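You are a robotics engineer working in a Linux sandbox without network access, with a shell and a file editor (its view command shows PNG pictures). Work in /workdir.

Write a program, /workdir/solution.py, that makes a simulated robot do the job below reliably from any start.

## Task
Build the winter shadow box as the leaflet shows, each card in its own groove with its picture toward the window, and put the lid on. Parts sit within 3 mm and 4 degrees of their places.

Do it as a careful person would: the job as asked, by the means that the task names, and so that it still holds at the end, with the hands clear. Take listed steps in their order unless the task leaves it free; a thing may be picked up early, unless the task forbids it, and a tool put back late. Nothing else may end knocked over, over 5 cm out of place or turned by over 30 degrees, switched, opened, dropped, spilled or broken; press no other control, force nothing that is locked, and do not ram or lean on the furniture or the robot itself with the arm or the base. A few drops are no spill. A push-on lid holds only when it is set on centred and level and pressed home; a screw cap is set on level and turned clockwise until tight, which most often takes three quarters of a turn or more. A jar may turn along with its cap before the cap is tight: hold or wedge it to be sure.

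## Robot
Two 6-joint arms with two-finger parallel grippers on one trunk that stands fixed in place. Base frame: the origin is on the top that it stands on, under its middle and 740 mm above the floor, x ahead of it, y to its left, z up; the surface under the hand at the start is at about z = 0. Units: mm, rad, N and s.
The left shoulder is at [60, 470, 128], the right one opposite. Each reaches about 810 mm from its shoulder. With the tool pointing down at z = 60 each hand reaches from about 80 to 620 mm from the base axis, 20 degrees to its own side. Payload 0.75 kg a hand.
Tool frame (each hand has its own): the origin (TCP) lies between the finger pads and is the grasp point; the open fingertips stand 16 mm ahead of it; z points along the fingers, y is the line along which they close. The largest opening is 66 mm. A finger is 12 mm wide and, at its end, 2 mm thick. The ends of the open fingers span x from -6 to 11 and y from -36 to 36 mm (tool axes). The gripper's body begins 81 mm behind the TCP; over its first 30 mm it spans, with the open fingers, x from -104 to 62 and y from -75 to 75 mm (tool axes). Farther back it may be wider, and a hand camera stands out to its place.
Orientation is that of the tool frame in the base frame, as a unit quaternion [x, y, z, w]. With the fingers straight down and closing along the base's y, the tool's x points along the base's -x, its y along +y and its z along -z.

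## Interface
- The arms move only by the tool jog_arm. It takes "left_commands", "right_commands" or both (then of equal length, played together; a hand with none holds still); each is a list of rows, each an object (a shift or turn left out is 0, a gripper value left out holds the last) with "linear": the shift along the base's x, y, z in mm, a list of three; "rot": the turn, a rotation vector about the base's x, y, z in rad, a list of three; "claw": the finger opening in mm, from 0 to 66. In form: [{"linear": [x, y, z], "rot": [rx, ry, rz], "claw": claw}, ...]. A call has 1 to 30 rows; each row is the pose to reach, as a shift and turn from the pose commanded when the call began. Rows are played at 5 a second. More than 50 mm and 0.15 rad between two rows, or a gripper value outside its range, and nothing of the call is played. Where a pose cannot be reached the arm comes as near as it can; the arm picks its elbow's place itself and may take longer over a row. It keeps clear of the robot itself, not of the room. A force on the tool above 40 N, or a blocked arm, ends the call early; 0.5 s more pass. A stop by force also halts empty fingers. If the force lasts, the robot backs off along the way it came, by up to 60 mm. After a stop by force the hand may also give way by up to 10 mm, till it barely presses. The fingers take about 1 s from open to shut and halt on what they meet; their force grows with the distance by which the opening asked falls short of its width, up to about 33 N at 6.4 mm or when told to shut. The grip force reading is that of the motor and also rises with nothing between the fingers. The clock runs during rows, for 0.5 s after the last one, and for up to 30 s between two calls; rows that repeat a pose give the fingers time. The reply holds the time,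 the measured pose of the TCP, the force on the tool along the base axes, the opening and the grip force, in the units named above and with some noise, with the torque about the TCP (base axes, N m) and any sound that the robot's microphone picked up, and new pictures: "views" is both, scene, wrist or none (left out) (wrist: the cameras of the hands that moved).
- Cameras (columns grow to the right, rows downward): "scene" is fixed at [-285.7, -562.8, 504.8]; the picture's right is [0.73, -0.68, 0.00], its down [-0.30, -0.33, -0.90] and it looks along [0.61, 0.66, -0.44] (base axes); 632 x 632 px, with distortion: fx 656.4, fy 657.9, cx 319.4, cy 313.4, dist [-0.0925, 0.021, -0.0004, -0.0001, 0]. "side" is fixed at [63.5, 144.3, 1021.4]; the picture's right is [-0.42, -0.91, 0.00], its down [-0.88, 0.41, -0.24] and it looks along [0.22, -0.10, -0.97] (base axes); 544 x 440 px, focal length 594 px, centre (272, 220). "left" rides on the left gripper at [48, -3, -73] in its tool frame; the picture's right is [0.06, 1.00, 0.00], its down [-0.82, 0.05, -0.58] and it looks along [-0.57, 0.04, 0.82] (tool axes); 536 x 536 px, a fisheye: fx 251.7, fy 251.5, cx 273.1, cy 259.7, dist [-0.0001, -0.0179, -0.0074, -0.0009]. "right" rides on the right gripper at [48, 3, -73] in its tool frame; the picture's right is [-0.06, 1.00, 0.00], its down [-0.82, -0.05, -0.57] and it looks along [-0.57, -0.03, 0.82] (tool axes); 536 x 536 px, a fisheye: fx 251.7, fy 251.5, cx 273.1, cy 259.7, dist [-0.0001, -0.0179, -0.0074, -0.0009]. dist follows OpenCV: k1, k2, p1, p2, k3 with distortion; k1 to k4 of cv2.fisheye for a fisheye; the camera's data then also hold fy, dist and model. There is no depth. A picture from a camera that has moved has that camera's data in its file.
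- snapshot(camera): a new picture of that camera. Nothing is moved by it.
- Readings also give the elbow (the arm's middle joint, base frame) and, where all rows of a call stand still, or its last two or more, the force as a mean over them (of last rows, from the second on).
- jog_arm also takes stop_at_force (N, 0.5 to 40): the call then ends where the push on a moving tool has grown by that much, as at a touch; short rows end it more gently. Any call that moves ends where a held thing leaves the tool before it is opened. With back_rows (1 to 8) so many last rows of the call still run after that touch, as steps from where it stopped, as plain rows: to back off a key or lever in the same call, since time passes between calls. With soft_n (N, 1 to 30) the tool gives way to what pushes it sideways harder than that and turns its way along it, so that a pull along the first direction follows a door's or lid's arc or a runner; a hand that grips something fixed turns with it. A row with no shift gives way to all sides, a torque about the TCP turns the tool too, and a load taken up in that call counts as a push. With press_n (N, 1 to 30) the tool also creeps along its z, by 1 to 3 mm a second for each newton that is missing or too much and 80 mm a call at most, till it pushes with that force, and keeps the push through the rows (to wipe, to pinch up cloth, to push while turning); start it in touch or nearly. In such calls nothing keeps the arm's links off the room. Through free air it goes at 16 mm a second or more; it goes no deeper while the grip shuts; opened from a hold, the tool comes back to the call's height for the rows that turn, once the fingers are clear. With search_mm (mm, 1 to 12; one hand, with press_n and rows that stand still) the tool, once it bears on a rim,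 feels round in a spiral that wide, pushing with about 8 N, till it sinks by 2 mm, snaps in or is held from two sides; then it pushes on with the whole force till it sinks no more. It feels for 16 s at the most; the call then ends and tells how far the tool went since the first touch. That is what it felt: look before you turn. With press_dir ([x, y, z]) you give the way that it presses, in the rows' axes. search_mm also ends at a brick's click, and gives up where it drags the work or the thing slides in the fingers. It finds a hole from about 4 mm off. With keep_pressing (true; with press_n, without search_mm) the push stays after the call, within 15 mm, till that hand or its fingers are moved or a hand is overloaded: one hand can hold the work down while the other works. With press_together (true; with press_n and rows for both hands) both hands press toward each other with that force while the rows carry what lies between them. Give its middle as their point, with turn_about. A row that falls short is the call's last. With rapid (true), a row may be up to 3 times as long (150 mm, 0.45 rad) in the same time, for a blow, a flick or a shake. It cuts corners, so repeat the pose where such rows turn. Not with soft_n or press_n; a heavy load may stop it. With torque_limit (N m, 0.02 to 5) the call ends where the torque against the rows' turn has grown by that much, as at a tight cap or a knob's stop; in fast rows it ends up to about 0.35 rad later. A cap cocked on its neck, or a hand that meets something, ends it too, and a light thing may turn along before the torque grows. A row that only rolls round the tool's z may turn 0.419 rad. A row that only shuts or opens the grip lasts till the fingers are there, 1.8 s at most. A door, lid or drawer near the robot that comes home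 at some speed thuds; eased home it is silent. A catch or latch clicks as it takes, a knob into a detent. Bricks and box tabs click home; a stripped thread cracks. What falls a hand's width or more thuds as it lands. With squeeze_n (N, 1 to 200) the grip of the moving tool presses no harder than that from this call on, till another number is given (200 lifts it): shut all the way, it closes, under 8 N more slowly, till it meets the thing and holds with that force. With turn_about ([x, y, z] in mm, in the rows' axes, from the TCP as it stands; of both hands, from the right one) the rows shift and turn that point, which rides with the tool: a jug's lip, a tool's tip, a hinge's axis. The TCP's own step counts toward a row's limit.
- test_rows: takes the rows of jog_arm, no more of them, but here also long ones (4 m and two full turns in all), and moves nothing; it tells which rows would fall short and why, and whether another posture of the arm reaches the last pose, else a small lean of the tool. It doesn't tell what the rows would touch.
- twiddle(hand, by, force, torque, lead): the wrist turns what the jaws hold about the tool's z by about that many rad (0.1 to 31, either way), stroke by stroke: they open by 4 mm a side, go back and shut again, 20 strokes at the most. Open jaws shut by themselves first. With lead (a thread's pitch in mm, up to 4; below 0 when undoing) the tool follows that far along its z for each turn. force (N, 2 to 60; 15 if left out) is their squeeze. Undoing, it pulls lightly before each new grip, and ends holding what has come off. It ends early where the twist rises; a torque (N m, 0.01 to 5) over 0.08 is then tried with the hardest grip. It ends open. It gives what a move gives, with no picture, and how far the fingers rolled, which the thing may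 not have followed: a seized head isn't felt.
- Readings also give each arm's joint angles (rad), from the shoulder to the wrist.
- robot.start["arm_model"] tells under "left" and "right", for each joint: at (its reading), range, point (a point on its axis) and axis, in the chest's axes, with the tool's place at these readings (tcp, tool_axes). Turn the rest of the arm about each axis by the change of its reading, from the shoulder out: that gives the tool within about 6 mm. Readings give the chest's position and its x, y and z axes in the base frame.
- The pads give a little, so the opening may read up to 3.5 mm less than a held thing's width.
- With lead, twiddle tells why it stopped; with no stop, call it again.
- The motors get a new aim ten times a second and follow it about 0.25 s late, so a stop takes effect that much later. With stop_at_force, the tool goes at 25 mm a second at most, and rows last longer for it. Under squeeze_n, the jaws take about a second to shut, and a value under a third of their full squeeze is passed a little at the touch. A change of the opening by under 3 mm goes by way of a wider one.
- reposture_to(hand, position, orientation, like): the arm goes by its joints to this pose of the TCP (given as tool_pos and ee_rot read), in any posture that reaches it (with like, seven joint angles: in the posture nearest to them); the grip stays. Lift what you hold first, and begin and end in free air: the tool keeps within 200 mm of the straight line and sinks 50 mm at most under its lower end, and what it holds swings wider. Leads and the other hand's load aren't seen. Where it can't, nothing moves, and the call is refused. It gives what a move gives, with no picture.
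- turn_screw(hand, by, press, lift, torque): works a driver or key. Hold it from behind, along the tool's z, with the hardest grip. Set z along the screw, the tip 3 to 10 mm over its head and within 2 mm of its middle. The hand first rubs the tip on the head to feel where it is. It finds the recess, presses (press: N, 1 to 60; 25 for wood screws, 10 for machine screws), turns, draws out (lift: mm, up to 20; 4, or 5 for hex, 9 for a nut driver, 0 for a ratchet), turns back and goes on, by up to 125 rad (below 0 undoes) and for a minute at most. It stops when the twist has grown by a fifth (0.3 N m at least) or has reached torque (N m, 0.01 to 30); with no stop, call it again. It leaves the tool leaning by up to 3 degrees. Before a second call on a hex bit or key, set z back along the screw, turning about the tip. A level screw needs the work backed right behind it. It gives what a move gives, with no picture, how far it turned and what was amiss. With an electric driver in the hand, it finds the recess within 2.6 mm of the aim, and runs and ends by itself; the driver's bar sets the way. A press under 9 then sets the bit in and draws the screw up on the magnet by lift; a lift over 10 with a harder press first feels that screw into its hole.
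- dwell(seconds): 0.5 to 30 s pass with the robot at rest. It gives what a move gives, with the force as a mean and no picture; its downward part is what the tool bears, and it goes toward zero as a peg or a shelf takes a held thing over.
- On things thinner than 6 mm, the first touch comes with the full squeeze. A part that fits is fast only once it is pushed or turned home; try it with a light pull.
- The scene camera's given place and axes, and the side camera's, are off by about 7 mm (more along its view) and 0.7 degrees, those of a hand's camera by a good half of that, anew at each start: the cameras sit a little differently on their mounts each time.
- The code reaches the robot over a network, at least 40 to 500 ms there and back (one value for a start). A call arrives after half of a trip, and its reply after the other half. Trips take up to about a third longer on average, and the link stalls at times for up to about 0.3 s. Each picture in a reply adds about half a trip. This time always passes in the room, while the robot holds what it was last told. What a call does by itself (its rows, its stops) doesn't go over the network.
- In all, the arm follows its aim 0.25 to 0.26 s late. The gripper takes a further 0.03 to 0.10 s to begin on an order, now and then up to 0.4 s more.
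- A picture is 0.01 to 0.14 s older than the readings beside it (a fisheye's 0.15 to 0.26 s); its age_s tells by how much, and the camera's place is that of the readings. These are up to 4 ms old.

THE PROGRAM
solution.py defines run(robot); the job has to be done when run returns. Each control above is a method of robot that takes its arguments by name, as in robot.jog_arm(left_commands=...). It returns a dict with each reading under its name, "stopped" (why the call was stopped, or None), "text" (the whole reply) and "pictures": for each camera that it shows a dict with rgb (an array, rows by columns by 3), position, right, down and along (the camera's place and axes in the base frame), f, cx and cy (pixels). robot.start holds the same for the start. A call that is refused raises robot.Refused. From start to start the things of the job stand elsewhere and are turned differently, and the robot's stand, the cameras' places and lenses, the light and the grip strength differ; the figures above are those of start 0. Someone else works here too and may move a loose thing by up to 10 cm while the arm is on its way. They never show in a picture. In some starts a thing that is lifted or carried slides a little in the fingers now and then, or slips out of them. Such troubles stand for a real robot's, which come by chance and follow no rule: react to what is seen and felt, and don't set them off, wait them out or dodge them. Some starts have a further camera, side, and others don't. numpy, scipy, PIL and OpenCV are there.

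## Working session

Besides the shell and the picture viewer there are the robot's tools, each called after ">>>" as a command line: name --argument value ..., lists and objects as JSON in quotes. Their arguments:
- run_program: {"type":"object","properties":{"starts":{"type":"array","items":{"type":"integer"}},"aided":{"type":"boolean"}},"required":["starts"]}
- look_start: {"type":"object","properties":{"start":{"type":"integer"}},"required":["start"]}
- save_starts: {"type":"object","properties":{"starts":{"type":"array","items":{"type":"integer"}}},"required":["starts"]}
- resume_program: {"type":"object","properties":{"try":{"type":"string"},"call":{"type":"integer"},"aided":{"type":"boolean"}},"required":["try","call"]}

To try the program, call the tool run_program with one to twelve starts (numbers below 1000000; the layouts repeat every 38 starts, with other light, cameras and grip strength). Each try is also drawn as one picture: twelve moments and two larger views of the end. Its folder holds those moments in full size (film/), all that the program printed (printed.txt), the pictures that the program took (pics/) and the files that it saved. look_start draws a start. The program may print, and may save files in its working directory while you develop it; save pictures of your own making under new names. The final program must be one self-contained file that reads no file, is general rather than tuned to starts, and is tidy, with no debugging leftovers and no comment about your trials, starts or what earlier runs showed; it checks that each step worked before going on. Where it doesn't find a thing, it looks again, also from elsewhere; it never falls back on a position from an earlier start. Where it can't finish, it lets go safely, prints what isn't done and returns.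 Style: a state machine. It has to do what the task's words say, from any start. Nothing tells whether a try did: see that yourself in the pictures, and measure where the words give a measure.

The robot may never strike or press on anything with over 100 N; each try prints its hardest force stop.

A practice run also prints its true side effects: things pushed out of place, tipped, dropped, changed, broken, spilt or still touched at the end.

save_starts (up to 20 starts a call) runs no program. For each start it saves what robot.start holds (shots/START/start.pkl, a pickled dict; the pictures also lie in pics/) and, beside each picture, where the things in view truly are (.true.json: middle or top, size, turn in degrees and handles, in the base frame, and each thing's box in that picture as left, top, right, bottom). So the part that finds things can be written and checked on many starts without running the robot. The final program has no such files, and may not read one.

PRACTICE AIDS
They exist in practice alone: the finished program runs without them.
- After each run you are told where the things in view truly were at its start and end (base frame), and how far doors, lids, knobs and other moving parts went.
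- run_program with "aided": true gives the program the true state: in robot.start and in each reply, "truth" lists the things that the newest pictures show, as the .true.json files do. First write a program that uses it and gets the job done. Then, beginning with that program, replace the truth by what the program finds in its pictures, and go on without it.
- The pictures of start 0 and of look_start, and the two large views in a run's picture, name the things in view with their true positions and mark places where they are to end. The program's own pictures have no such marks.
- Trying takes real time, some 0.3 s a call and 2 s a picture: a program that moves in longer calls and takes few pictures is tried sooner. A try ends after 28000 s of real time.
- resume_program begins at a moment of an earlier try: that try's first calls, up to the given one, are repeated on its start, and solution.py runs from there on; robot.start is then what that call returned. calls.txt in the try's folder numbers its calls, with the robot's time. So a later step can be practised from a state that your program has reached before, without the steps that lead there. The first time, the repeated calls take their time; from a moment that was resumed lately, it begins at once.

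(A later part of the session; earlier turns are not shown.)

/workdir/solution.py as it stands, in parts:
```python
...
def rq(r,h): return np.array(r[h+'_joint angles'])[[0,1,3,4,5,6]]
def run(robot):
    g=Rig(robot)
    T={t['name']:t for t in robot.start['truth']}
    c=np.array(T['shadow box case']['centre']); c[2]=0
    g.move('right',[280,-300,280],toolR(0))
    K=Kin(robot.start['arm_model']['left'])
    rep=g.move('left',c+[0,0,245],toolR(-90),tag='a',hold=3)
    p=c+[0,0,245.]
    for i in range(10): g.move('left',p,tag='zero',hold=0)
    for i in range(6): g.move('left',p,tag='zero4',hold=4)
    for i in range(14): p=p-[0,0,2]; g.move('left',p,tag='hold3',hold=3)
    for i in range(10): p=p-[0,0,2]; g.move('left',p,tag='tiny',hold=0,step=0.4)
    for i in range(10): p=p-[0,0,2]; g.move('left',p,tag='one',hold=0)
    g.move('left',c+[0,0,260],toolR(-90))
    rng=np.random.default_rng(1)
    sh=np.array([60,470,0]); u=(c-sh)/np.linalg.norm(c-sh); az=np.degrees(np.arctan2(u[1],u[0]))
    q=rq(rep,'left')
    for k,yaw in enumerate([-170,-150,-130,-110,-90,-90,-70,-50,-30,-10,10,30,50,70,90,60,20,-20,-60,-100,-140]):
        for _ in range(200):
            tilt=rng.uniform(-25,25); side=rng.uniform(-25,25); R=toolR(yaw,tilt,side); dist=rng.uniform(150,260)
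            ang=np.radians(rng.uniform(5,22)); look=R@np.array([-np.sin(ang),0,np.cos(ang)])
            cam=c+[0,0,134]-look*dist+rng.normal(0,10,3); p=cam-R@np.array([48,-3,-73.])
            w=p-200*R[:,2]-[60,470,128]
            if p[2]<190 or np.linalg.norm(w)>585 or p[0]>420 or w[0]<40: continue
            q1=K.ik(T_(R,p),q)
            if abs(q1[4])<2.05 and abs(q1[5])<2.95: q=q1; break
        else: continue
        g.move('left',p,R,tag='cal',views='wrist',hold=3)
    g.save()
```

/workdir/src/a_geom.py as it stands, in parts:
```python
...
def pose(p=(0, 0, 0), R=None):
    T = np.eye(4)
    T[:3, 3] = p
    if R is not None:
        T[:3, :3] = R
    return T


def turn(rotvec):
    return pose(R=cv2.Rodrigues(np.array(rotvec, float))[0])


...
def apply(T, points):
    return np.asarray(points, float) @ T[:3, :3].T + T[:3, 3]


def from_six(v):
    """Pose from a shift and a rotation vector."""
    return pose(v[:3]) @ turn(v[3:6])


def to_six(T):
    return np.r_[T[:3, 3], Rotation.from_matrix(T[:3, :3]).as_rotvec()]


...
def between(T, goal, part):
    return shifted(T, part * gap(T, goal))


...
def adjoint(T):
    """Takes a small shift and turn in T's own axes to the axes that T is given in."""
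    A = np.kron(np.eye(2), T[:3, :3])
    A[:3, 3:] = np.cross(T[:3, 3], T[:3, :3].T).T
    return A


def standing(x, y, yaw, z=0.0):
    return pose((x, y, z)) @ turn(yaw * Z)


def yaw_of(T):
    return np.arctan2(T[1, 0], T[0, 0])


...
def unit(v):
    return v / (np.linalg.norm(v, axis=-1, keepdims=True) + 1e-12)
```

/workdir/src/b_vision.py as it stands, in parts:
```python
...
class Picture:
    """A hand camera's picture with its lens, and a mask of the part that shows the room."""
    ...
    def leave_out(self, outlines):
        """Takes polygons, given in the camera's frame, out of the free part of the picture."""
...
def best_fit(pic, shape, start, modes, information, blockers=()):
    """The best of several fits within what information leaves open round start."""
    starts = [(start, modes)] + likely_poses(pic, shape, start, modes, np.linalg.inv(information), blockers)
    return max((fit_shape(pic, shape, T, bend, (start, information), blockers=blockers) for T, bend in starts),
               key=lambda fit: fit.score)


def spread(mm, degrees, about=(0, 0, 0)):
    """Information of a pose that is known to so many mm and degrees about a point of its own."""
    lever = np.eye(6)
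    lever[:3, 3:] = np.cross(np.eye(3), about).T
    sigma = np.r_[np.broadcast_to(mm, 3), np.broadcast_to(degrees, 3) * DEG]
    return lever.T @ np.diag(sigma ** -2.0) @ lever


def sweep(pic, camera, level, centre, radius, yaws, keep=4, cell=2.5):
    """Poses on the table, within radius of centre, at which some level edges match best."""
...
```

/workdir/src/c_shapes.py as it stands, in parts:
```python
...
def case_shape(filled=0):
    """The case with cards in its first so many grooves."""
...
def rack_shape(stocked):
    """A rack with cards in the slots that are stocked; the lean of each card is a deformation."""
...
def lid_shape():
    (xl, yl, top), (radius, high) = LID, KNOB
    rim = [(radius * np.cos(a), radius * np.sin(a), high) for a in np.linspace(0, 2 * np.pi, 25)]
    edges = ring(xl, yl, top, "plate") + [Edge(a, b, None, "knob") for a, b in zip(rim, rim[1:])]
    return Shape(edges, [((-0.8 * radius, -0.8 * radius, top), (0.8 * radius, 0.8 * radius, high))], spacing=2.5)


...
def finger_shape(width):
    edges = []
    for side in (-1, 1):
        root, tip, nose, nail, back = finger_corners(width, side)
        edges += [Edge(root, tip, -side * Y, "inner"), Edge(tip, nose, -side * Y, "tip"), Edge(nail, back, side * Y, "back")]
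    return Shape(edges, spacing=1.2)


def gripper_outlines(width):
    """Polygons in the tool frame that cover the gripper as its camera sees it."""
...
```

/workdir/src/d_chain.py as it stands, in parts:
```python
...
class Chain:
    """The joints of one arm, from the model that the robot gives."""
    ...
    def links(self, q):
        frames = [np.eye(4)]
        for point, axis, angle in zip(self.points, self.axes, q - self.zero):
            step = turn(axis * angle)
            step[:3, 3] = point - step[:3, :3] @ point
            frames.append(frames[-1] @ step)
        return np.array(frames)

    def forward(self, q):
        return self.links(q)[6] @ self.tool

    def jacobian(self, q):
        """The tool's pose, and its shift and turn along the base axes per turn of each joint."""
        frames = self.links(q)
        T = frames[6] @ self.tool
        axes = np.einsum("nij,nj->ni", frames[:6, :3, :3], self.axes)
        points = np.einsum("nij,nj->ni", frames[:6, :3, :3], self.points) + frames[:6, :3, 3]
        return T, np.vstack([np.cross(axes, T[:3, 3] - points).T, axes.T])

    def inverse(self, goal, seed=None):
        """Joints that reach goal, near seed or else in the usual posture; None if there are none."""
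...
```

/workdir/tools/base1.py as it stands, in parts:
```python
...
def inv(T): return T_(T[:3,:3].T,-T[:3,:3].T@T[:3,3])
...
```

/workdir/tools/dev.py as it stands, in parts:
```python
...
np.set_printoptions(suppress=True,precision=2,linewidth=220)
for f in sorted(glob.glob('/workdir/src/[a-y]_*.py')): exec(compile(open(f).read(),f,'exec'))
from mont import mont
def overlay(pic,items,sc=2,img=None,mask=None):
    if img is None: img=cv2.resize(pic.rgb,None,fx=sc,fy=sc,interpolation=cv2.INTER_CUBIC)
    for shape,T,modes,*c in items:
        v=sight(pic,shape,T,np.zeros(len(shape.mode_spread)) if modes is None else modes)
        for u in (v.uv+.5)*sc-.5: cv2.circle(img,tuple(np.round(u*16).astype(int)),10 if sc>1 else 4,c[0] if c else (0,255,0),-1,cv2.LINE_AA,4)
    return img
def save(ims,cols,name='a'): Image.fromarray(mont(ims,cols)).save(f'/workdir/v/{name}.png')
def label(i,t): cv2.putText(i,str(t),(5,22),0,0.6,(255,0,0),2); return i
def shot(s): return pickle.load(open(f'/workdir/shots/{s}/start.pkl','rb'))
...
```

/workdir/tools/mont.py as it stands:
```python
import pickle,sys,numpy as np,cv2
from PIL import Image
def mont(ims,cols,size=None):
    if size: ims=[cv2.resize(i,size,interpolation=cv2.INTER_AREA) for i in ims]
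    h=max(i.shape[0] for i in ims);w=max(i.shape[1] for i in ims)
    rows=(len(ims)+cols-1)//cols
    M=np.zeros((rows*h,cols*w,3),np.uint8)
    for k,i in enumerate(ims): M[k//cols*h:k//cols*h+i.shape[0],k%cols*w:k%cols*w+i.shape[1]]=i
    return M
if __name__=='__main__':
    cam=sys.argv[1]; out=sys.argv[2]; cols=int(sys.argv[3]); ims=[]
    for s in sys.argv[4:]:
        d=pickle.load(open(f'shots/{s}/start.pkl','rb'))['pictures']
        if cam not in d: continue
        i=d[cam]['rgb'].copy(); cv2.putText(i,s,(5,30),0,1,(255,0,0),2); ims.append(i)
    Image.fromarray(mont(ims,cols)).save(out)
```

View /workdir/v/a.png

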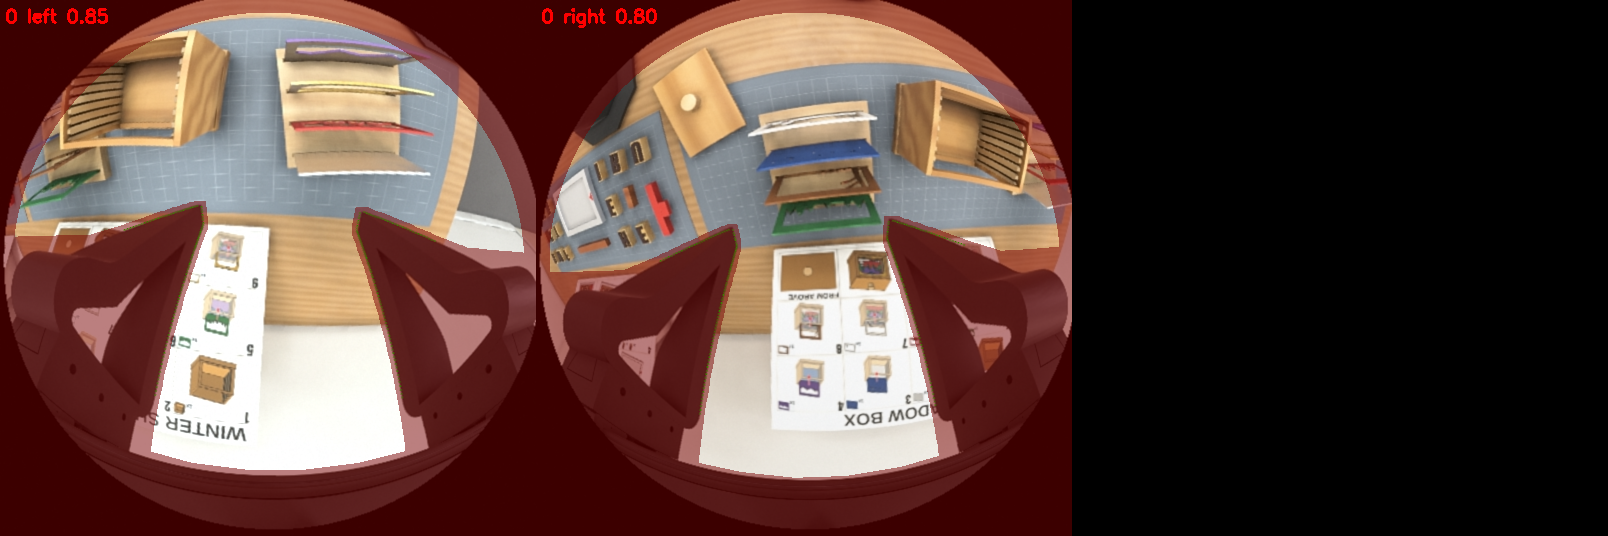

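```bash
cd /workdir; cat > src/e_belief.py <<'EOF'


# ------------------------------------------------------------------ what is known about the room

class Thing:
    """A thing on the table. size is half its length, half its width and its height."""

    def __init__(self, name, shape, size, outlines):
        self.name, self.shape, self.size, self.outlines = name, shape, size, outlines
        self.modes = np.zeros(len(shape.mode_spread))
        self.pose = None

    def levels(self):
        """Sets of level edges by which the thing can be picked out from above."""
        sets = [[e for e in self.shape.edges if e.tag.startswith(tag)] for tag in self.outlines]
        return [edges for edges in sets if len(edges) >= 4]


def variances(mm, degrees):
    return np.diag(np.r_[np.broadcast_to(mm, 3), np.broadcast_to(degrees, 3) * DEG] ** 2)


class Belief:
    """One Kalman filter over the things' poses and the errors in the arms' readings.

    An arm's error has three parts: offsets of its joints, a fixed error of its hand, and
    a sway that changes as it moves.
    """

    SWAY = variances(0.6, 0.18)
    ON_TABLE = variances((60, 60, 1.2), (0.6, 0.6, 25))
    FIT_FLOOR = variances(0.15, 0.06)

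    def __init__(self):
        self.slots, self.errors = {}, {}
        self.covariance = np.zeros((0, 0))

    def enter(self, key, covariance):
        """Adds six unknowns, or forgets what was known about them."""
        if key not in self.slots:
            self.slots[key] = slice(len(self.covariance), len(self.covariance) + 6)
            self.covariance = np.pad(self.covariance, (0, 6))
        slot = self.slots[key]
        self.covariance[slot], self.covariance[:, slot] = 0, 0
        self.covariance[slot, slot] = covariance

    def enter_arm(self, side):
        offsets = np.diag(np.array([0.025, 0.02, 0.025, 0.045, 0.045, 0.045]) ** 2)
        for part, covariance in (("joints", offsets), ("hand", variances(1.5, 0.4)), ("sway", self.SWAY)):
            self.enter((side, part), covariance)
            self.errors[side, part] = np.zeros(6)

    def loosen(self, thing, mm, degrees):
        """Allows for the thing having slid on the table."""
        slot = self.slots[thing]
        self.covariance[slot, slot] += variances((mm, mm, 0.05 * mm), (0.1 * degrees, 0.1 * degrees, degrees))

    def arm_moved(self, side, travel):
        kept, slot = np.exp(-travel / 0.6), self.slots[side, "sway"]
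        self.errors[side, "sway"] *= kept
        self.covariance[slot] *= kept
        self.covariance[:, slot] *= kept
        self.covariance[slot, slot] += (1 - kept ** 2) * self.SWAY

    def offsets(self, side):
        """The joints' offsets, and the hand's pose on the model's tool."""
        return self.errors[side, "joints"], from_six(self.errors[side, "hand"] + self.errors[side, "sway"])

    def sensitivity(self, arm, T):
        """How a pose T, seen from the arm's camera, shifts and turns with each of the arm's errors."""
        H = np.zeros((6, len(self.covariance)))
        tool, J = arm.chain.jacobian(arm.q + self.errors[arm.side, "joints"])
        lever = -adjoint(inv(T) @ arm.tool())
        H[:, self.slots[arm.side, "joints"]] = lever @ np.kron(np.eye(2), tool[:3, :3].T) @ J
        H[:, self.slots[arm.side, "hand"]] = H[:, self.slots[arm.side, "sway"]] = lever
        return H

    def expect(self, arm, thing):
        """The thing's pose in the arm's camera frame, its sensitivity and its covariance."""
        H = self.sensitivity(arm, thing.pose)
        H[:, self.slots[thing]] = np.eye(6)
        return inv(arm.camera()) @ thing.pose, H, H @ self.covariance @ H.T + self.FIT_FLOOR

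    def surprise(self, arm, thing, fit):
        T, _, S = self.expect(arm, thing)
        miss = to_six(inv(T) @ fit.pose)
        return miss @ np.linalg.solve(np.eye(6) + fit.information @ S, fit.information @ miss)

    def place(self, arm, thing, fit):
        """Takes in a thing that was found anew."""
        seen = arm.camera() @ fit.pose
        thing.pose = standing(*seen[:2, 3], yaw_of(seen), -0.5)
        self.enter(thing, self.ON_TABLE)
        self.learn(arm, thing, fit)

    def learn(self, arm, thing, fit):
        done = np.zeros(len(self.covariance))
        for _ in range(3):
            T, H, S = self.expect(arm, thing)
            gain = self.covariance @ H.T @ np.linalg.solve(np.eye(6) + fit.information @ S, fit.information)
            step = gain @ (to_six(inv(T) @ fit.pose) + H @ done) - done
            done += step
            for key, slot in self.slots.items():
                if key in self.errors:
                    self.errors[key] += step[slot]
                else:
                    key.pose = key.pose @ from_six(step[slot])
        self.covariance -= gain @ H @ self.covariance
        self.covariance = (self.covariance + self.covariance.T) / 2
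        thing.modes = fit.modes
EOF
cat > src/f_arm.py <<'EOF'


# ------------------------------------------------------------------ the arms

class Trouble(Exception):
    """A step did not work out."""


class Stopped(Trouble):
    """The robot ended a move early."""


class Arm:
    """Moves one hand to true poses. It leads each joint by its sag and friction, learnt on the way."""

    def __init__(self, robot, side, belief):
        self.robot, self.side, self.belief = robot, side, belief
        start = robot.start
        chest = pose(start["chest position"], np.array(start["chest axes"], float).T)
        self.chain = Chain(start["arm_model"][side], chest)
        belief.enter_arm(side)
        self.q = np.array(start[side + "_joint angles"])[JOINTS]
        self.read(start)
        self.command, self.aim = self.read_pose, self.q.copy()
        self.sag = np.zeros(6)
        self.drag = np.array([2.0, 14.0, 4.0, 2.5, 2.0, 3.0]) * 1e-3
        self.heading = np.zeros(6)
        self.mount = inv(self.read_pose) @ Picture(start["pictures"][side]).read_pose
        self.load = None

    def read(self, reply):
        q = np.array(reply[self.side + "_joint angles"])[JOINTS]
        self.belief.arm_moved(self.side, np.linalg.norm(q - self.q))
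        self.q, self.width = q, reply[self.side + "_width"]
        self.read_pose = pose(reply[self.side + "_tool_pos"], Rotation.from_quat(reply[self.side + "_ee_rot"]).as_matrix())

    def tool(self, q=None):
        offsets, hand = self.belief.offsets(self.side)
        return self.chain.forward((self.q if q is None else q) + offsets) @ hand

    def camera(self):
        return self.tool() @ self.mount

    def solve(self, T, seed=None):
        """Joint readings at which the hand truly is at T, or None."""
        offsets, hand = self.belief.offsets(self.side)
        q = self.chain.inverse(T @ inv(hand), None if seed is None else seed + offsets)
        return None if q is None else q - offsets

    def room(self, T):
        q = self.solve(T)
        return -1.0 if q is None else self.chain.room(q)

    def snapshot(self):
        reply = self.robot.snapshot(camera=self.side)
        self.read(reply)
        return Picture(reply["pictures"][self.side])

    def picture(self):
        pic = self.snapshot()
        pic.leave_out([apply(inv(self.mount), corners) for corners in gripper_outlines(self.width)])
        return pic

    def play(self, aims, claw=None, **options):
        """Sends joint aims as rows; rows are put in between where two lie far apart."""
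        poses, last = [], self.command
        for T in map(self.chain.forward, aims):
            step = gap(last, T)
            count = int(max(np.linalg.norm(step[:3]) / 45, np.linalg.norm(step[3:]) / 0.14)) + 1
            poses += [between(last, T, (k + 1) / count) for k in range(count)]
            last = T
        for first in range(0, len(poses), 30):
            part = poses[first:first + 30]
            rows = [{"linear": step[:3].tolist(), "rot": step[3:].tolist()} for step in (gap(self.command, T) for T in part)]
            for row in rows if claw is not None else ():
                row["claw"] = float(claw)
            reply = self.robot.jog_arm(**{self.side + "_commands": rows}, **options)
            self.read(reply)
            if reply["stopped"]:
                self.command, self.aim, self.heading = self.read_pose, self.q.copy(), np.zeros(6)
                raise Stopped(reply["stopped"])
            self.command = part[-1]
        self.aim = np.array(aims[-1])

    def follow(self, path, claw=None, learn=True, **options):
        """Takes the joints through the readings in path."""
        start, before, heading, aims = self.q.copy(), self.heading.copy(), self.heading.copy(), []
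        turning_point, driven = start.copy(), np.zeros(6, bool)
        for q in path:
            moving = np.abs(q - turning_point) > 0.0011
            heading[moving], turning_point[moving] = np.sign(q - turning_point)[moving], q[moving]
            driven |= moving
            aims.append(np.where(driven, q + self.sag + heading * self.drag, self.aim))
        self.play(aims + [aims[-1]], claw, **options)
        self.heading = heading
        if not learn:
            return
        miss = np.where(driven, path[-1] - self.q, 0)
        far = np.abs(path[-1] - start).max() > 0.08
        stuck = driven & (self.q == start)
        miss = np.where(stuck, miss + 0.001 * heading, miss * (0.9 if far else 0.6))
        reversed_ = (heading * before < 0) & (not far)
        widening = np.clip(np.where(reversed_, 0.5 * heading * miss, 0), -0.3 * self.drag, 0.3 * self.drag)
        self.drag = np.clip(self.drag + widening, 0.001, 0.03)
        self.sag += miss - heading * widening

    def line(self, goals, pace=12.0):
        """Joint readings along straight lines through the goals, pace mm a row."""
        path, last = [self.q], self.tool()
        for goal in goals:
            step = gap(last, goal)
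            count = int(max(np.linalg.norm(step[:3]), 300 * np.linalg.norm(step[3:])) / pace) + 1
            for k in range(count):
                q = self.solve(between(last, goal, (k + 1) / count), path[-1])
                if q is None or self.chain.room(q) < 0:
                    raise Trouble(f"the {self.side} arm cannot reach")
                path.append(q)
            last = goal
        return path[1:]

    def go(self, *goals, pace=12.0, **options):
        self.follow(self.line(goals, pace), **options)

    def settle(self, goal, mm, degrees, point=(0, 0, 0), tries=6):
        """Corrects until a point of the tool frame is within mm (tool axes) of where goal has it."""
        for _ in range(tries):
            miss = to_six(inv(goal @ pose(point)) @ self.tool() @ pose(point))
            if (np.abs(miss[:3]) <= mm).all() and (np.abs(miss[3:]) <= np.multiply(degrees, DEG)).all():
                return True
            self.go(goal, pace=4.0)
        return False

    def grip(self, opening, **options):
        self.play([self.aim] * 3, opening, **options)
EOF
cat > src/g_room.py <<'EOF'


# ------------------------------------------------------------------ finding things and keeping clear of them

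HAND_BALLS = np.array(
    [(0, 0, 10, 7), (0, 0, -15, 16), (0, -30, -42, 20), (0, 30, -42, 20), (55, 0, -84, 30), (0, 0, -150, 50), (0, 0, -200, 45)]
    + [(x, y, -96, 15) for x in (-89, -45, 0, 47) for y in (-60, 0, 60)], float)
POST = (pose(), ((-110, -45, 0), (45, 45, 600)))
GOOD_FIT, FAIR_FIT = 0.62, 0.5


def hand_axes(heading, tilt=0.0, lean=0.0):
    """Fingers down and tilted toward heading, the camera on the side away from it; lean is across that."""
    return turn(heading * Z) @ turn(-tilt * Y) @ turn(lean * X) @ turn(np.pi * Y)


def box_distance(points, frame, box):
    local, (low, high) = apply(inv(frame), points), np.array(box, float)
    outside = np.maximum(low - local, local - high)
    return np.linalg.norm(np.maximum(outside, 0), axis=1) + np.minimum(outside.max(1), 0)


class Room:
    """The two arms, and the things as far as they have been found."""

    def __init__(self, robot):
        self.belief = Belief()
        self.arms = {side: Arm(robot, side, self.belief) for side in ("left", "right")}
        self.case = Thing("case", case_shape(), (74, 53, RIM), ["rim"])
        self.racks = [Thing("rack", rack_shape([True] * 4), (*RACK[:2], 114), ["top", "block"]) for _ in range(2)]
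        self.lid = Thing("lid", lid_shape(), (*LID[:2], KNOB[1]), ["plate"])
        self.things = [self.case, *self.racks, self.lid]

    def other(self, arm):
        return self.arms["right" if arm.side == "left" else "left"]

    # ---- clearance

    def obstacles(self):
        found = [t for t in self.things if t.pose is not None]
        boxes = [POST, (pose(), ((-2000, -2000, -500), (2000, 2000, 0 if len(found) == len(self.things) else 150)))]
        boxes += [(t.pose, ((-t.size[0], -t.size[1], 0), t.size)) for t in found]
        far = max([400] + [apply(t.pose, [(s * t.size[0], u * t.size[1], 0) for s in (-1, 1) for u in (-1, 1)])[:, 0].max()
                           for t in found])
        return boxes + [(pose(), ((far + ahead, -2000, 0), (2000, 2000, high))) for ahead, high in ((40, 130), (85, 270))]

    def balls(self, arm, q):
        """Middles and radii of balls that cover the hand, its load and the forearm."""
        balls = HAND_BALLS.copy()
        balls[:4, 1] += np.array([0, 0, -0.5, 0.5]) * arm.width
        balls[:2, 3] += 0.15 * arm.width
        if arm.load is not None:
            balls = np.vstack([balls, np.c_[apply(arm.load.pose, arm.load.outline), np.ones(len(arm.load.outline))]])
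        T = arm.tool(q)
        elbow = apply(arm.chain.links(q)[3], arm.chain.points[2])
        forearm = np.linspace(apply(T, (0, 0, -WRIST)), elbow, 5)[1:]
        return np.vstack([apply(T, balls[:, :3]), forearm]), np.r_[balls[:, 3], [40] * 4]

    def clearance(self, arm, q, obstacles=None):
        points, radii = self.balls(arm, q)
        others, other_radii = self.balls(self.other(arm), self.other(arm).q)
        apart = (np.linalg.norm(points[:, None] - others, axis=2) - radii[:, None] - other_radii).min()
        return min(apart - 10, *((box_distance(points, *box) - radii).min() for box in obstacles or self.obstacles()))

    def route(self, arm, start, goal, depth=3):
        """Joint readings from start to goal, lifted over whatever is in the way."""
        obstacles = self.obstacles()
        count = int(np.abs((goal - start) * [16, 16, 14, 9, 9, 8]).max()) + 1
        path = np.linspace(start, goal, count + 1)
        clear = np.array([self.clearance(arm, q, obstacles) for q in path])
        wanted = np.minimum(np.interp(np.arange(count + 1), [0, 2, max(count - 2, 2.1), max(count, 2.2)],
                                      [clear[0] - 3, 18, 18, clear[-1] - 3]), 18)
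        worst = (clear - wanted).argmin()
        if clear[worst] >= wanted[worst] or worst in (0, count):
            return list(path[1:])
        if depth == 0:
            if clear[worst] < min(4, clear[0] - 3, clear[-1] - 3):
                raise Trouble(f"the {arm.side} arm has no free way")
            return list(path[1:])
        nudges = [(0, -a, b, 0, -c, 0) for a in (0.06, 0.15, 0.3) for b in (-0.1, 0, 0.1, 0.25) for c in (0, 0.2)]
        choices = [path[worst] + nudge for nudge in np.array(nudges) if arm.chain.room(path[worst] + nudge) > 0.03]
        via = max(choices or [path[worst]],
                  key=lambda q: min(self.clearance(arm, q, obstacles), 35) - 20 * np.linalg.norm(q - path[worst]))
        return self.route(arm, start, via, depth - 1) + self.route(arm, via, goal, depth - 1)

    def travel(self, arm, goal, claw=None):
        q = arm.solve(goal)
        if q is None or arm.chain.room(q) < 0:
            raise Trouble(f"the {arm.side} arm cannot reach")
        arm.follow(self.route(arm, arm.q, q), claw)

    def park(self, arm):
        out = 1 if arm.side == "left" else -1
        goal = pose((250, 500 * out, 330)) @ hand_axes(0, 10 * DEG)
        if np.linalg.norm(gap(arm.tool(), goal)[:3]) > 60:
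            self.travel(arm, goal)

    def vantage(self, arm, point, distance, headings, tilts=(0, 12, 25, 40)):
        """A free pose from which the arm's camera has point in the middle of its open view."""
        for tilt in tilts:
            for heading in headings:
                away = unit((point - arm.chain.shoulder) * [1, 1, 0])
                axes = turn(np.cross(away, Z) * tilt * DEG) @ hand_axes(heading)
                goal = pose(point - apply(axes, arm.mount[:3, 3] + [-0.08 * distance, 0, distance])) @ axes
                q = arm.solve(goal)
                if q is not None and arm.chain.room(q) > 0.1 and self.clearance(arm, q) > 25:
                    return goal
        return None

    # ---- looking

    def calibrate_hand(self, arm):
        """Finds where the camera sits on the hand, from the fingers in its picture."""
        fit = best_fit(arm.snapshot(), finger_shape(arm.width), inv(arm.mount), np.zeros(0),
                       spread(3, 0.3, about=arm.mount[:3, 3]))
        if fit.score > GOOD_FIT:
            arm.mount = inv(fit.pose)
        return fit.score > GOOD_FIT

    def blockers(self, arm, thing):
        """Boxes that may hide the thing from the arm's camera."""
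        to_camera = inv(arm.camera())
        boxes = [(to_camera @ t.pose, t.shape.boxes) for t in self.things if t.pose is not None and t is not thing]
        if arm.load is not None:
            boxes.append((inv(arm.mount) @ arm.load.pose, arm.load.boxes))
        return boxes

    def track(self, arm, pic, thing, slid=1.0):
        """Measures a thing that is expected within about slid mm of its last place."""
        expected, _, covariance = self.belief.expect(arm, thing)
        blockers = self.blockers(arm, thing)
        for mm in (slid, 6.0):
            loose = 2 * covariance + variances((mm, mm, 0.3), (0.1, 0.1, 0.4 * mm))
            fit = best_fit(pic, thing.shape, expected, thing.modes, np.linalg.inv(loose), blockers)
            if fit.score > FAIR_FIT:
                self.belief.loosen(thing, 0.1, 0.03)
                if self.belief.surprise(arm, thing, fit) > 25:
                    self.belief.loosen(thing, 3 * mm, mm)
                self.belief.learn(arm, thing, fit)
                return fit
        return None

    def search(self, arm, pic, thing, centre, radius):
        """The best fit of a thing anywhere within radius of centre, or None."""
        camera, fits = arm.camera(), []
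        for level in thing.levels():
            pivot = pose((0, 0, level[0].a[2]))
            for _, place in sweep(pic, camera, level, centre, radius, np.arange(0, 180, 4) * DEG):
                if any(t is not thing and t.pose is not None and np.linalg.norm(gap(t.pose, place)[:2]) < 90
                       for t in self.things):
                    continue
                H = adjoint(inv(pivot)) @ self.belief.sensitivity(arm, place)
                unsure = np.sqrt(np.diag(H @ self.belief.covariance @ H.T))
                tilt = np.hypot(unsure[3:5] / DEG, 0.8)
                information = spread((3, 3, np.hypot(unsure[2], 2)), (*tilt, 2), about=pivot[:3, 3])
                for half_turn in (0, np.pi) if thing is not self.lid else (0,):
                    start = inv(camera) @ place @ turn(half_turn * Z)
                    fits.append(best_fit(pic, thing.shape, start, 0 * thing.modes, information, self.blockers(arm, thing)))
        return max(fits, key=lambda fit: fit.score, default=None)
EOF
cat > tools/g3.py <<'EOF'
from dev import *
class R: pass
ims=[];rows=[]
for s in map(int,sys.argv[1:]):
    r=R(); r.start=shot(s); r.snapshot=lambda camera:r.start
    th={}
    for f in glob.glob(f'/workdir/shots/{s}/pics/*.true.json'):
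        for t in json.load(open(f))['things']: th[t['name'],tuple(t['centre'])]=t
    room=Room(r)
    for h,arm in room.arms.items():
        room.calibrate_hand(arm); pic=arm.picture(); items=[]; txt=f'{s} {h} '
        for thing in [room.case,room.racks[0],room.lid]:
            t0=time.time(); f=room.search(arm,pic,thing,apply(arm.camera(),(0,0,0))[:2],220)
            if f is None: continue
            W=arm.camera()@f.pose
            d=min([(np.linalg.norm(W[:2,3]-t['centre'][:2]),((yaw_of(W)/DEG-t['yaw']+180)%360-180)) for k,t in th.items() if k[0].endswith(thing.name)]+[(999,0)])
            txt+=f'| {thing.name} {f.score:.2f} d{d[0]:4.0f} y{d[1]:4.0f} {time.time()-t0:.1f}s'
            if f.score>.45: items.append((thing.shape,f.pose,f.modes,(0,255,0) if f.score>.62 else (255,0,0)))
        print(txt); ims.append(label(overlay(pic,items,sc=1.5)[:450],f'{s} {h}'))
save(ims[:8],2)
EOF
cd tools; python3 g3.py 0 1 2 3 4 5 6 7
```

```text
0 left | case 0.83 d  11 y   0 1.1s| rack 0.69 d  12 y  -0 1.7s| lid 0.68 d 602 y  82 0.3s
0 right | case 0.82 d  27 y   5 1.0s| rack 0.64 d  19 y   5 1.7s| lid 0.80 d  11 y   4 0.3s
1 left | case 0.76 d  11 y 179 1.3s| rack 0.52 d  28 y 177 1.7s| lid 0.65 d 577 y   8 0.3s
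1 right | case 0.24 d 304 y -81 0.9s| rack 0.36 d 206 y -83 1.5s| lid 0.86 d  15 y   1 0.3s
2 left | case 0.38 d 205 y 147 1.0s| rack 0.69 d  25 y  -0 1.6s| lid 0.71 d 562 y  68 0.3s
2 right | case 0.30 d 134 y   0 1.0s| rack 0.65 d   9 y-177 1.5s| lid 0.82 d  19 y   3 0.3s
3 left | case 0.46 d  24 y -95 0.9s| rack 0.73 d  20 y 175 1.9s| lid 0.74 d 567 y 175 0.4s
3 right | case 0.24 d 193 y  72 1.2s| rack 0.56 d  19 y 179 1.7s| lid 0.78 d  15 y 180 0.3s
4 left | case 0.69 d  32 y   1 1.2s| rack 0.56 d  33 y-180 1.7s| lid 0.62 d 589 y-105 0.4s
4 right | case 0.24 d 372 y  91 1.1s| rack 0.61 d   6 y 178 1.7s| lid 0.81 d  12 y  -2 0.3s
5 left | case 0.24 d 140 y-123 1.0s| rack 0.35 d  42 y  -3 1.7s| lid 0.63 d 523 y -76 0.4s
5 right | case 0.31 d 174 y-107 1.3s| rack 0.75 d   2 y   2 1.7s| lid 0.69 d 236 y -63 0.4s
6 left | case 0.33 d 228 y  15 1.3s| rack 0.59 d   6 y-179 2.0s| lid 0.64 d 462 y  87 0.4s
6 right | case 0.27 d 714 y   7 1.2s| rack 0.36 d 890 y 171 2.0s| lid 0.47 d 518 y  78 0.4s
7 left | case 0.68 d  15 y   4 1.1s| rack 0.63 d 213 y 152 1.8s| lid 0.68 d 504 y 150 0.4s
7 right | case 0.29 d 742 y 168 1.1s| rack 0.36 d 851 y  -7 2.0s| lid 0.78 d  27 y-179 0.4s
```

View /workdir/v/a.png

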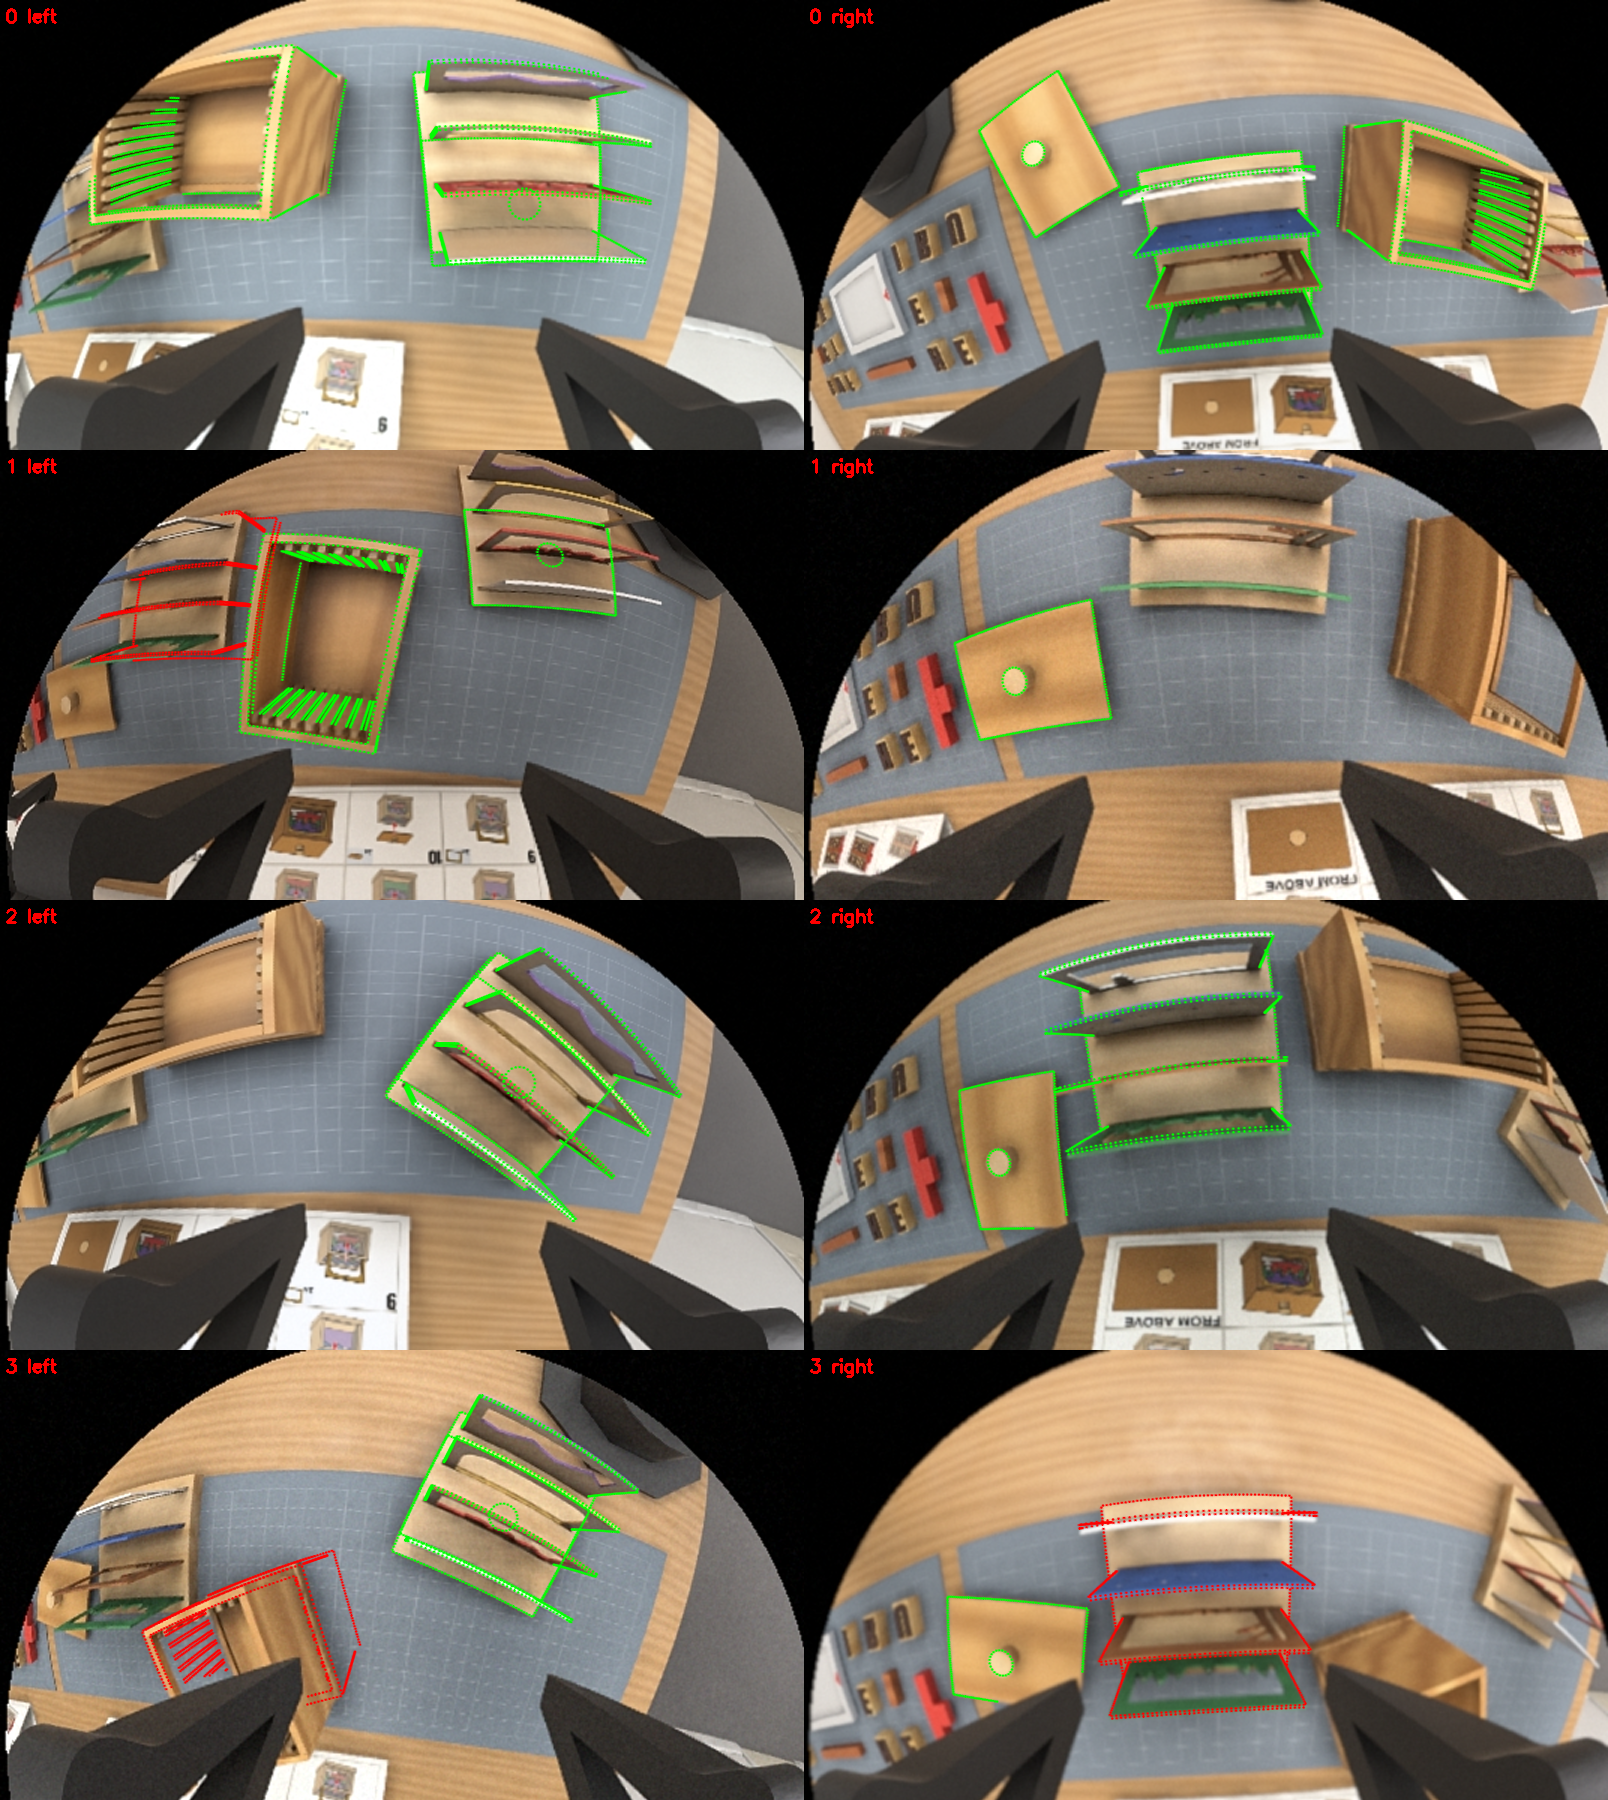

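```bash
cd /workdir; cat >> src/g_room.py <<'EOF'

    def view(self, arm, thing, distance, headings=None, tilts=(0, 12, 25, 40), aside=(0, 0)):
        """Takes the arm's camera to where it sees the thing, and a picture from there."""
        point = apply(thing.pose, (*aside, 0.7 * thing.size[2]))
        now = yaw_of(arm.tool()) + np.pi
        if headings is None:
            headings = sorted(yaw_of(thing.pose) + np.pi / 2 * np.arange(4), key=lambda h: -np.cos(h - now))
        for scale in (1, 1.25, 1.6):
            goal = self.vantage(arm, point, scale * distance, headings, tilts)
            if goal is not None:
                self.travel(arm, goal)
                return arm.picture()
        raise Trouble(f"the {arm.side} arm cannot get a view of the {thing.name}")

    def discover(self, arm, pic, thing, centre, radius):
        """Looks for a thing in the picture, and keeps the find only if a closer look bears it out."""
        fit = self.search(arm, pic, thing, centre, radius)
        if fit is None or not convincing(thing, fit):
            return False
        memory = self.belief.remember()
        self.belief.place(arm, thing, fit)
        try:
            if self.track(arm, self.view(arm, thing, 230), thing, 3.0):
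                return True
        except Stopped:
            raise
        except Trouble:
            pass
        self.belief.recall(memory, thing)
        return False

    def scan(self, arm, spots, wanted):
        """Looks down at one spot after another until the wanted things are found."""
        for spot in spots:
            again = True
            while again and any(t.pose is None for t in wanted):
                out = -np.pi / 2 if arm.side == "left" else np.pi / 2
                goal = self.vantage(arm, np.array([*spot, 60.0]), 340, (out, 0.6 * out, 0))
                if goal is None:
                    break
                self.travel(arm, goal)
                pic, q, again = arm.picture(), arm.q.copy(), False
                for thing in wanted:
                    if thing.pose is None and not again:
                        again = self.discover(arm, pic, thing, spot, 220)
                        if (arm.q != q).any():
                            break


def convincing(thing, fit):
    matched, shown = fit.support.get("knob", (0, 0))
    return fit.score > 0.56 and (thing.name != "lid" or matched > 0.5 * shown > 0)
EOF
python3 - <<'EOF'
s=open('/workdir/src/e_belief.py').read()
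s=s.replace('''    def loosen(self''','''    def remember(self):
        poses = {key: key.pose for key in self.slots if key not in self.errors}
        return self.covariance.copy(), {key: value.copy() for key, value in self.errors.items()}, poses

    def recall(self, memory, doubted):
        """Goes back to what was known before a wrong find."""
        covariance, self.errors, poses = memory
        self.covariance = np.pad(covariance, (0, len(self.covariance) - len(covariance)))
        for thing, T in poses.items():
            thing.pose = T
        doubted.pose = None

    def loosen(self''')
s=s.replace('''                else:
                    key.pose = key.pose''','''                elif key.pose is not None:
                    key.pose = key.pose''')
open('/workdir/src/e_belief.py','w').write(s)
EOF
cat > src/z_dev.py <<'EOF'


# ---- development only
import pickle, time, traceback
np.set_printoptions(suppress=True, precision=2, linewidth=200)
LOG = []
def dev_shape(sh): return dict(points=sh.points, along=sh.along, bright=sh.bright, tags=sh.tags, index=sh.index, modes=sh.modes, boxes=sh.boxes, mode_spread=sh.mode_spread)
_snap = Arm.snapshot
def snap(self):
    reply = self.robot.snapshot(camera=self.side); self.read(reply)
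    d = reply["pictures"][self.side]; pic = Picture(d); pic.n = len([l for l in LOG if l['kind'] == 'pic'])
    LOG.append(dict(kind='pic', n=pic.n, side=self.side, t=reply['t'], q=self.q.copy(), width=self.width, mount=self.mount, tool=self.tool(),
                    data={k: v for k, v in d.items() if k != 'rgb'}, png=cv2.imencode('.png', pic.rgb)[1], truth=reply.get('truth'),
                    load=None if self.load is None else self.load.pose))
    return pic
Arm.snapshot = snap
_best = best_fit
def best_fit(pic, shape, start, modes, information, blockers=()):
    f = _best(pic, shape, start, modes, information, blockers); pic.last = (shape, start, modes, information, blockers); return f
_learn = Belief.learn
def learn(self, arm, thing, fit):
    T = self.expect(arm, thing)[0]; before = thing.pose; sur = self.surprise(arm, thing, fit)
    _learn(self, arm, thing, fit)
    n = len([l for l in LOG if l['kind'] == 'pic']) - 1
    top = pose((0, 0, thing.size[2]))
    print(f'  pic{n} {arm.side[0]} {thing.name} {fit.score:.2f} miss', to_six(inv(T @ top) @ fit.pose @ top) * [1, 1, 1, 57, 57, 57], f'sur {sur:.0f} at', thing.pose[:3, 3].round(1), round(yaw_of(thing.pose) / DEG, 1), fit.modes.round(1) if len(fit.modes) else '')
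    LOG.append(dict(kind='fit', n=n, name=thing.name, fit=tuple(fit), expected=T, shape=dev_shape(thing.shape), pose=thing.pose))
Belief.learn = learn
_play = Arm.play
def play(self, aims, claw=None, **o):
    q0 = self.q.copy()
    try: _play(self, aims, claw, **o)
    finally: LOG.append(dict(kind='move', side=self.side, q0=q0, q=self.q.copy(), aim=np.array(aims[-1]), rows=len(aims), sag=self.sag.copy(), drag=self.drag.copy(), width=self.width, tool=self.tool()))
Arm.play = play
def run(robot):
    t0 = time.process_time()
    try: (experiment if 'experiment' in globals() else job_run)(robot)
    except Exception: traceback.print_exc(); print(traceback.format_exc()[-900:])
    pickle.dump(LOG, open('log.pkl', 'wb'))
    print('cpu', round(time.process_time() - t0), 'pics', sum(l['kind'] == 'pic' for l in LOG), 'moves', sum(l['kind'] == 'move' for l in LOG))
EOF
cat > tools/build.py <<'EOF'
import sys,glob
s=''.join(open(f).read() for f in sorted(glob.glob('/workdir/src/[a-y]_*.py')))
if len(sys.argv)>1:
    s=s.replace('\ndef run(robot):','\ndef job_run(robot):')+open('/workdir/src/z_dev.py').read()
    if sys.argv[1]!='dev': s+='\n\n'+open(sys.argv[1]).read()
compile(s,'solution.py','exec'); open('/workdir/solution.py','w').write(s); print(s.count('\n'),'lines')
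EOF
mkdir -p exp; cat > exp/survey.py <<'EOF'
def experiment(robot):
    room = Room(robot); L, R = room.arms['left'], room.arms['right']
    for a in (L, R): print(room.calibrate_hand(a))
    room.park(R)
    room.scan(L, [(280, 180), (280, 360), (280, 0), (170, 200), (400, 200), (170, 0), (400, 0)], [room.case, *room.racks])
    for w in (40, 15, 66): L.grip(w); L.snapshot()
    y = yaw_of(room.case.pose)
    for s in (1, -1):
        room.track(L, room.view(L, room.case, 200, [y, y + np.pi], aside=(0, 110 * s)), room.case)
    for r in room.racks:
        if np.sin(yaw_of(r.pose)) > 0: r.pose = r.pose @ turn(np.pi * Z); r.modes = -r.modes[::-1]; room.belief.enter(r, variances(1, .5))
        y = yaw_of(r.pose)
        room.track(L, room.view(L, r, 190, [y, y + np.pi], aside=(0, -110)), r)
    room.park(L)
    room.scan(R, [(280, -190), (280, -60), (170, -200), (400, -200)], [room.lid])
    for w in (40, 15, 66): R.grip(w); R.snapshot()
    r = min(room.racks, key=lambda r: r.pose[1, 3])
    pic = room.view(R, r, 230); f = room.search(R, pic, r, r.pose[:2, 3], 50); print(f.score)
    room.track(R, pic, r)
    for k, v in room.belief.errors.items(): print(k, v * ([1e3] * 6 if k[1] == 'joints' else [1, 1, 1, 57, 57, 57]))
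    print(L.sag * 1e3, L.drag * 1e3)
EOF
python3 tools/build.py exp/survey.py
```

```text
1052 lines
```

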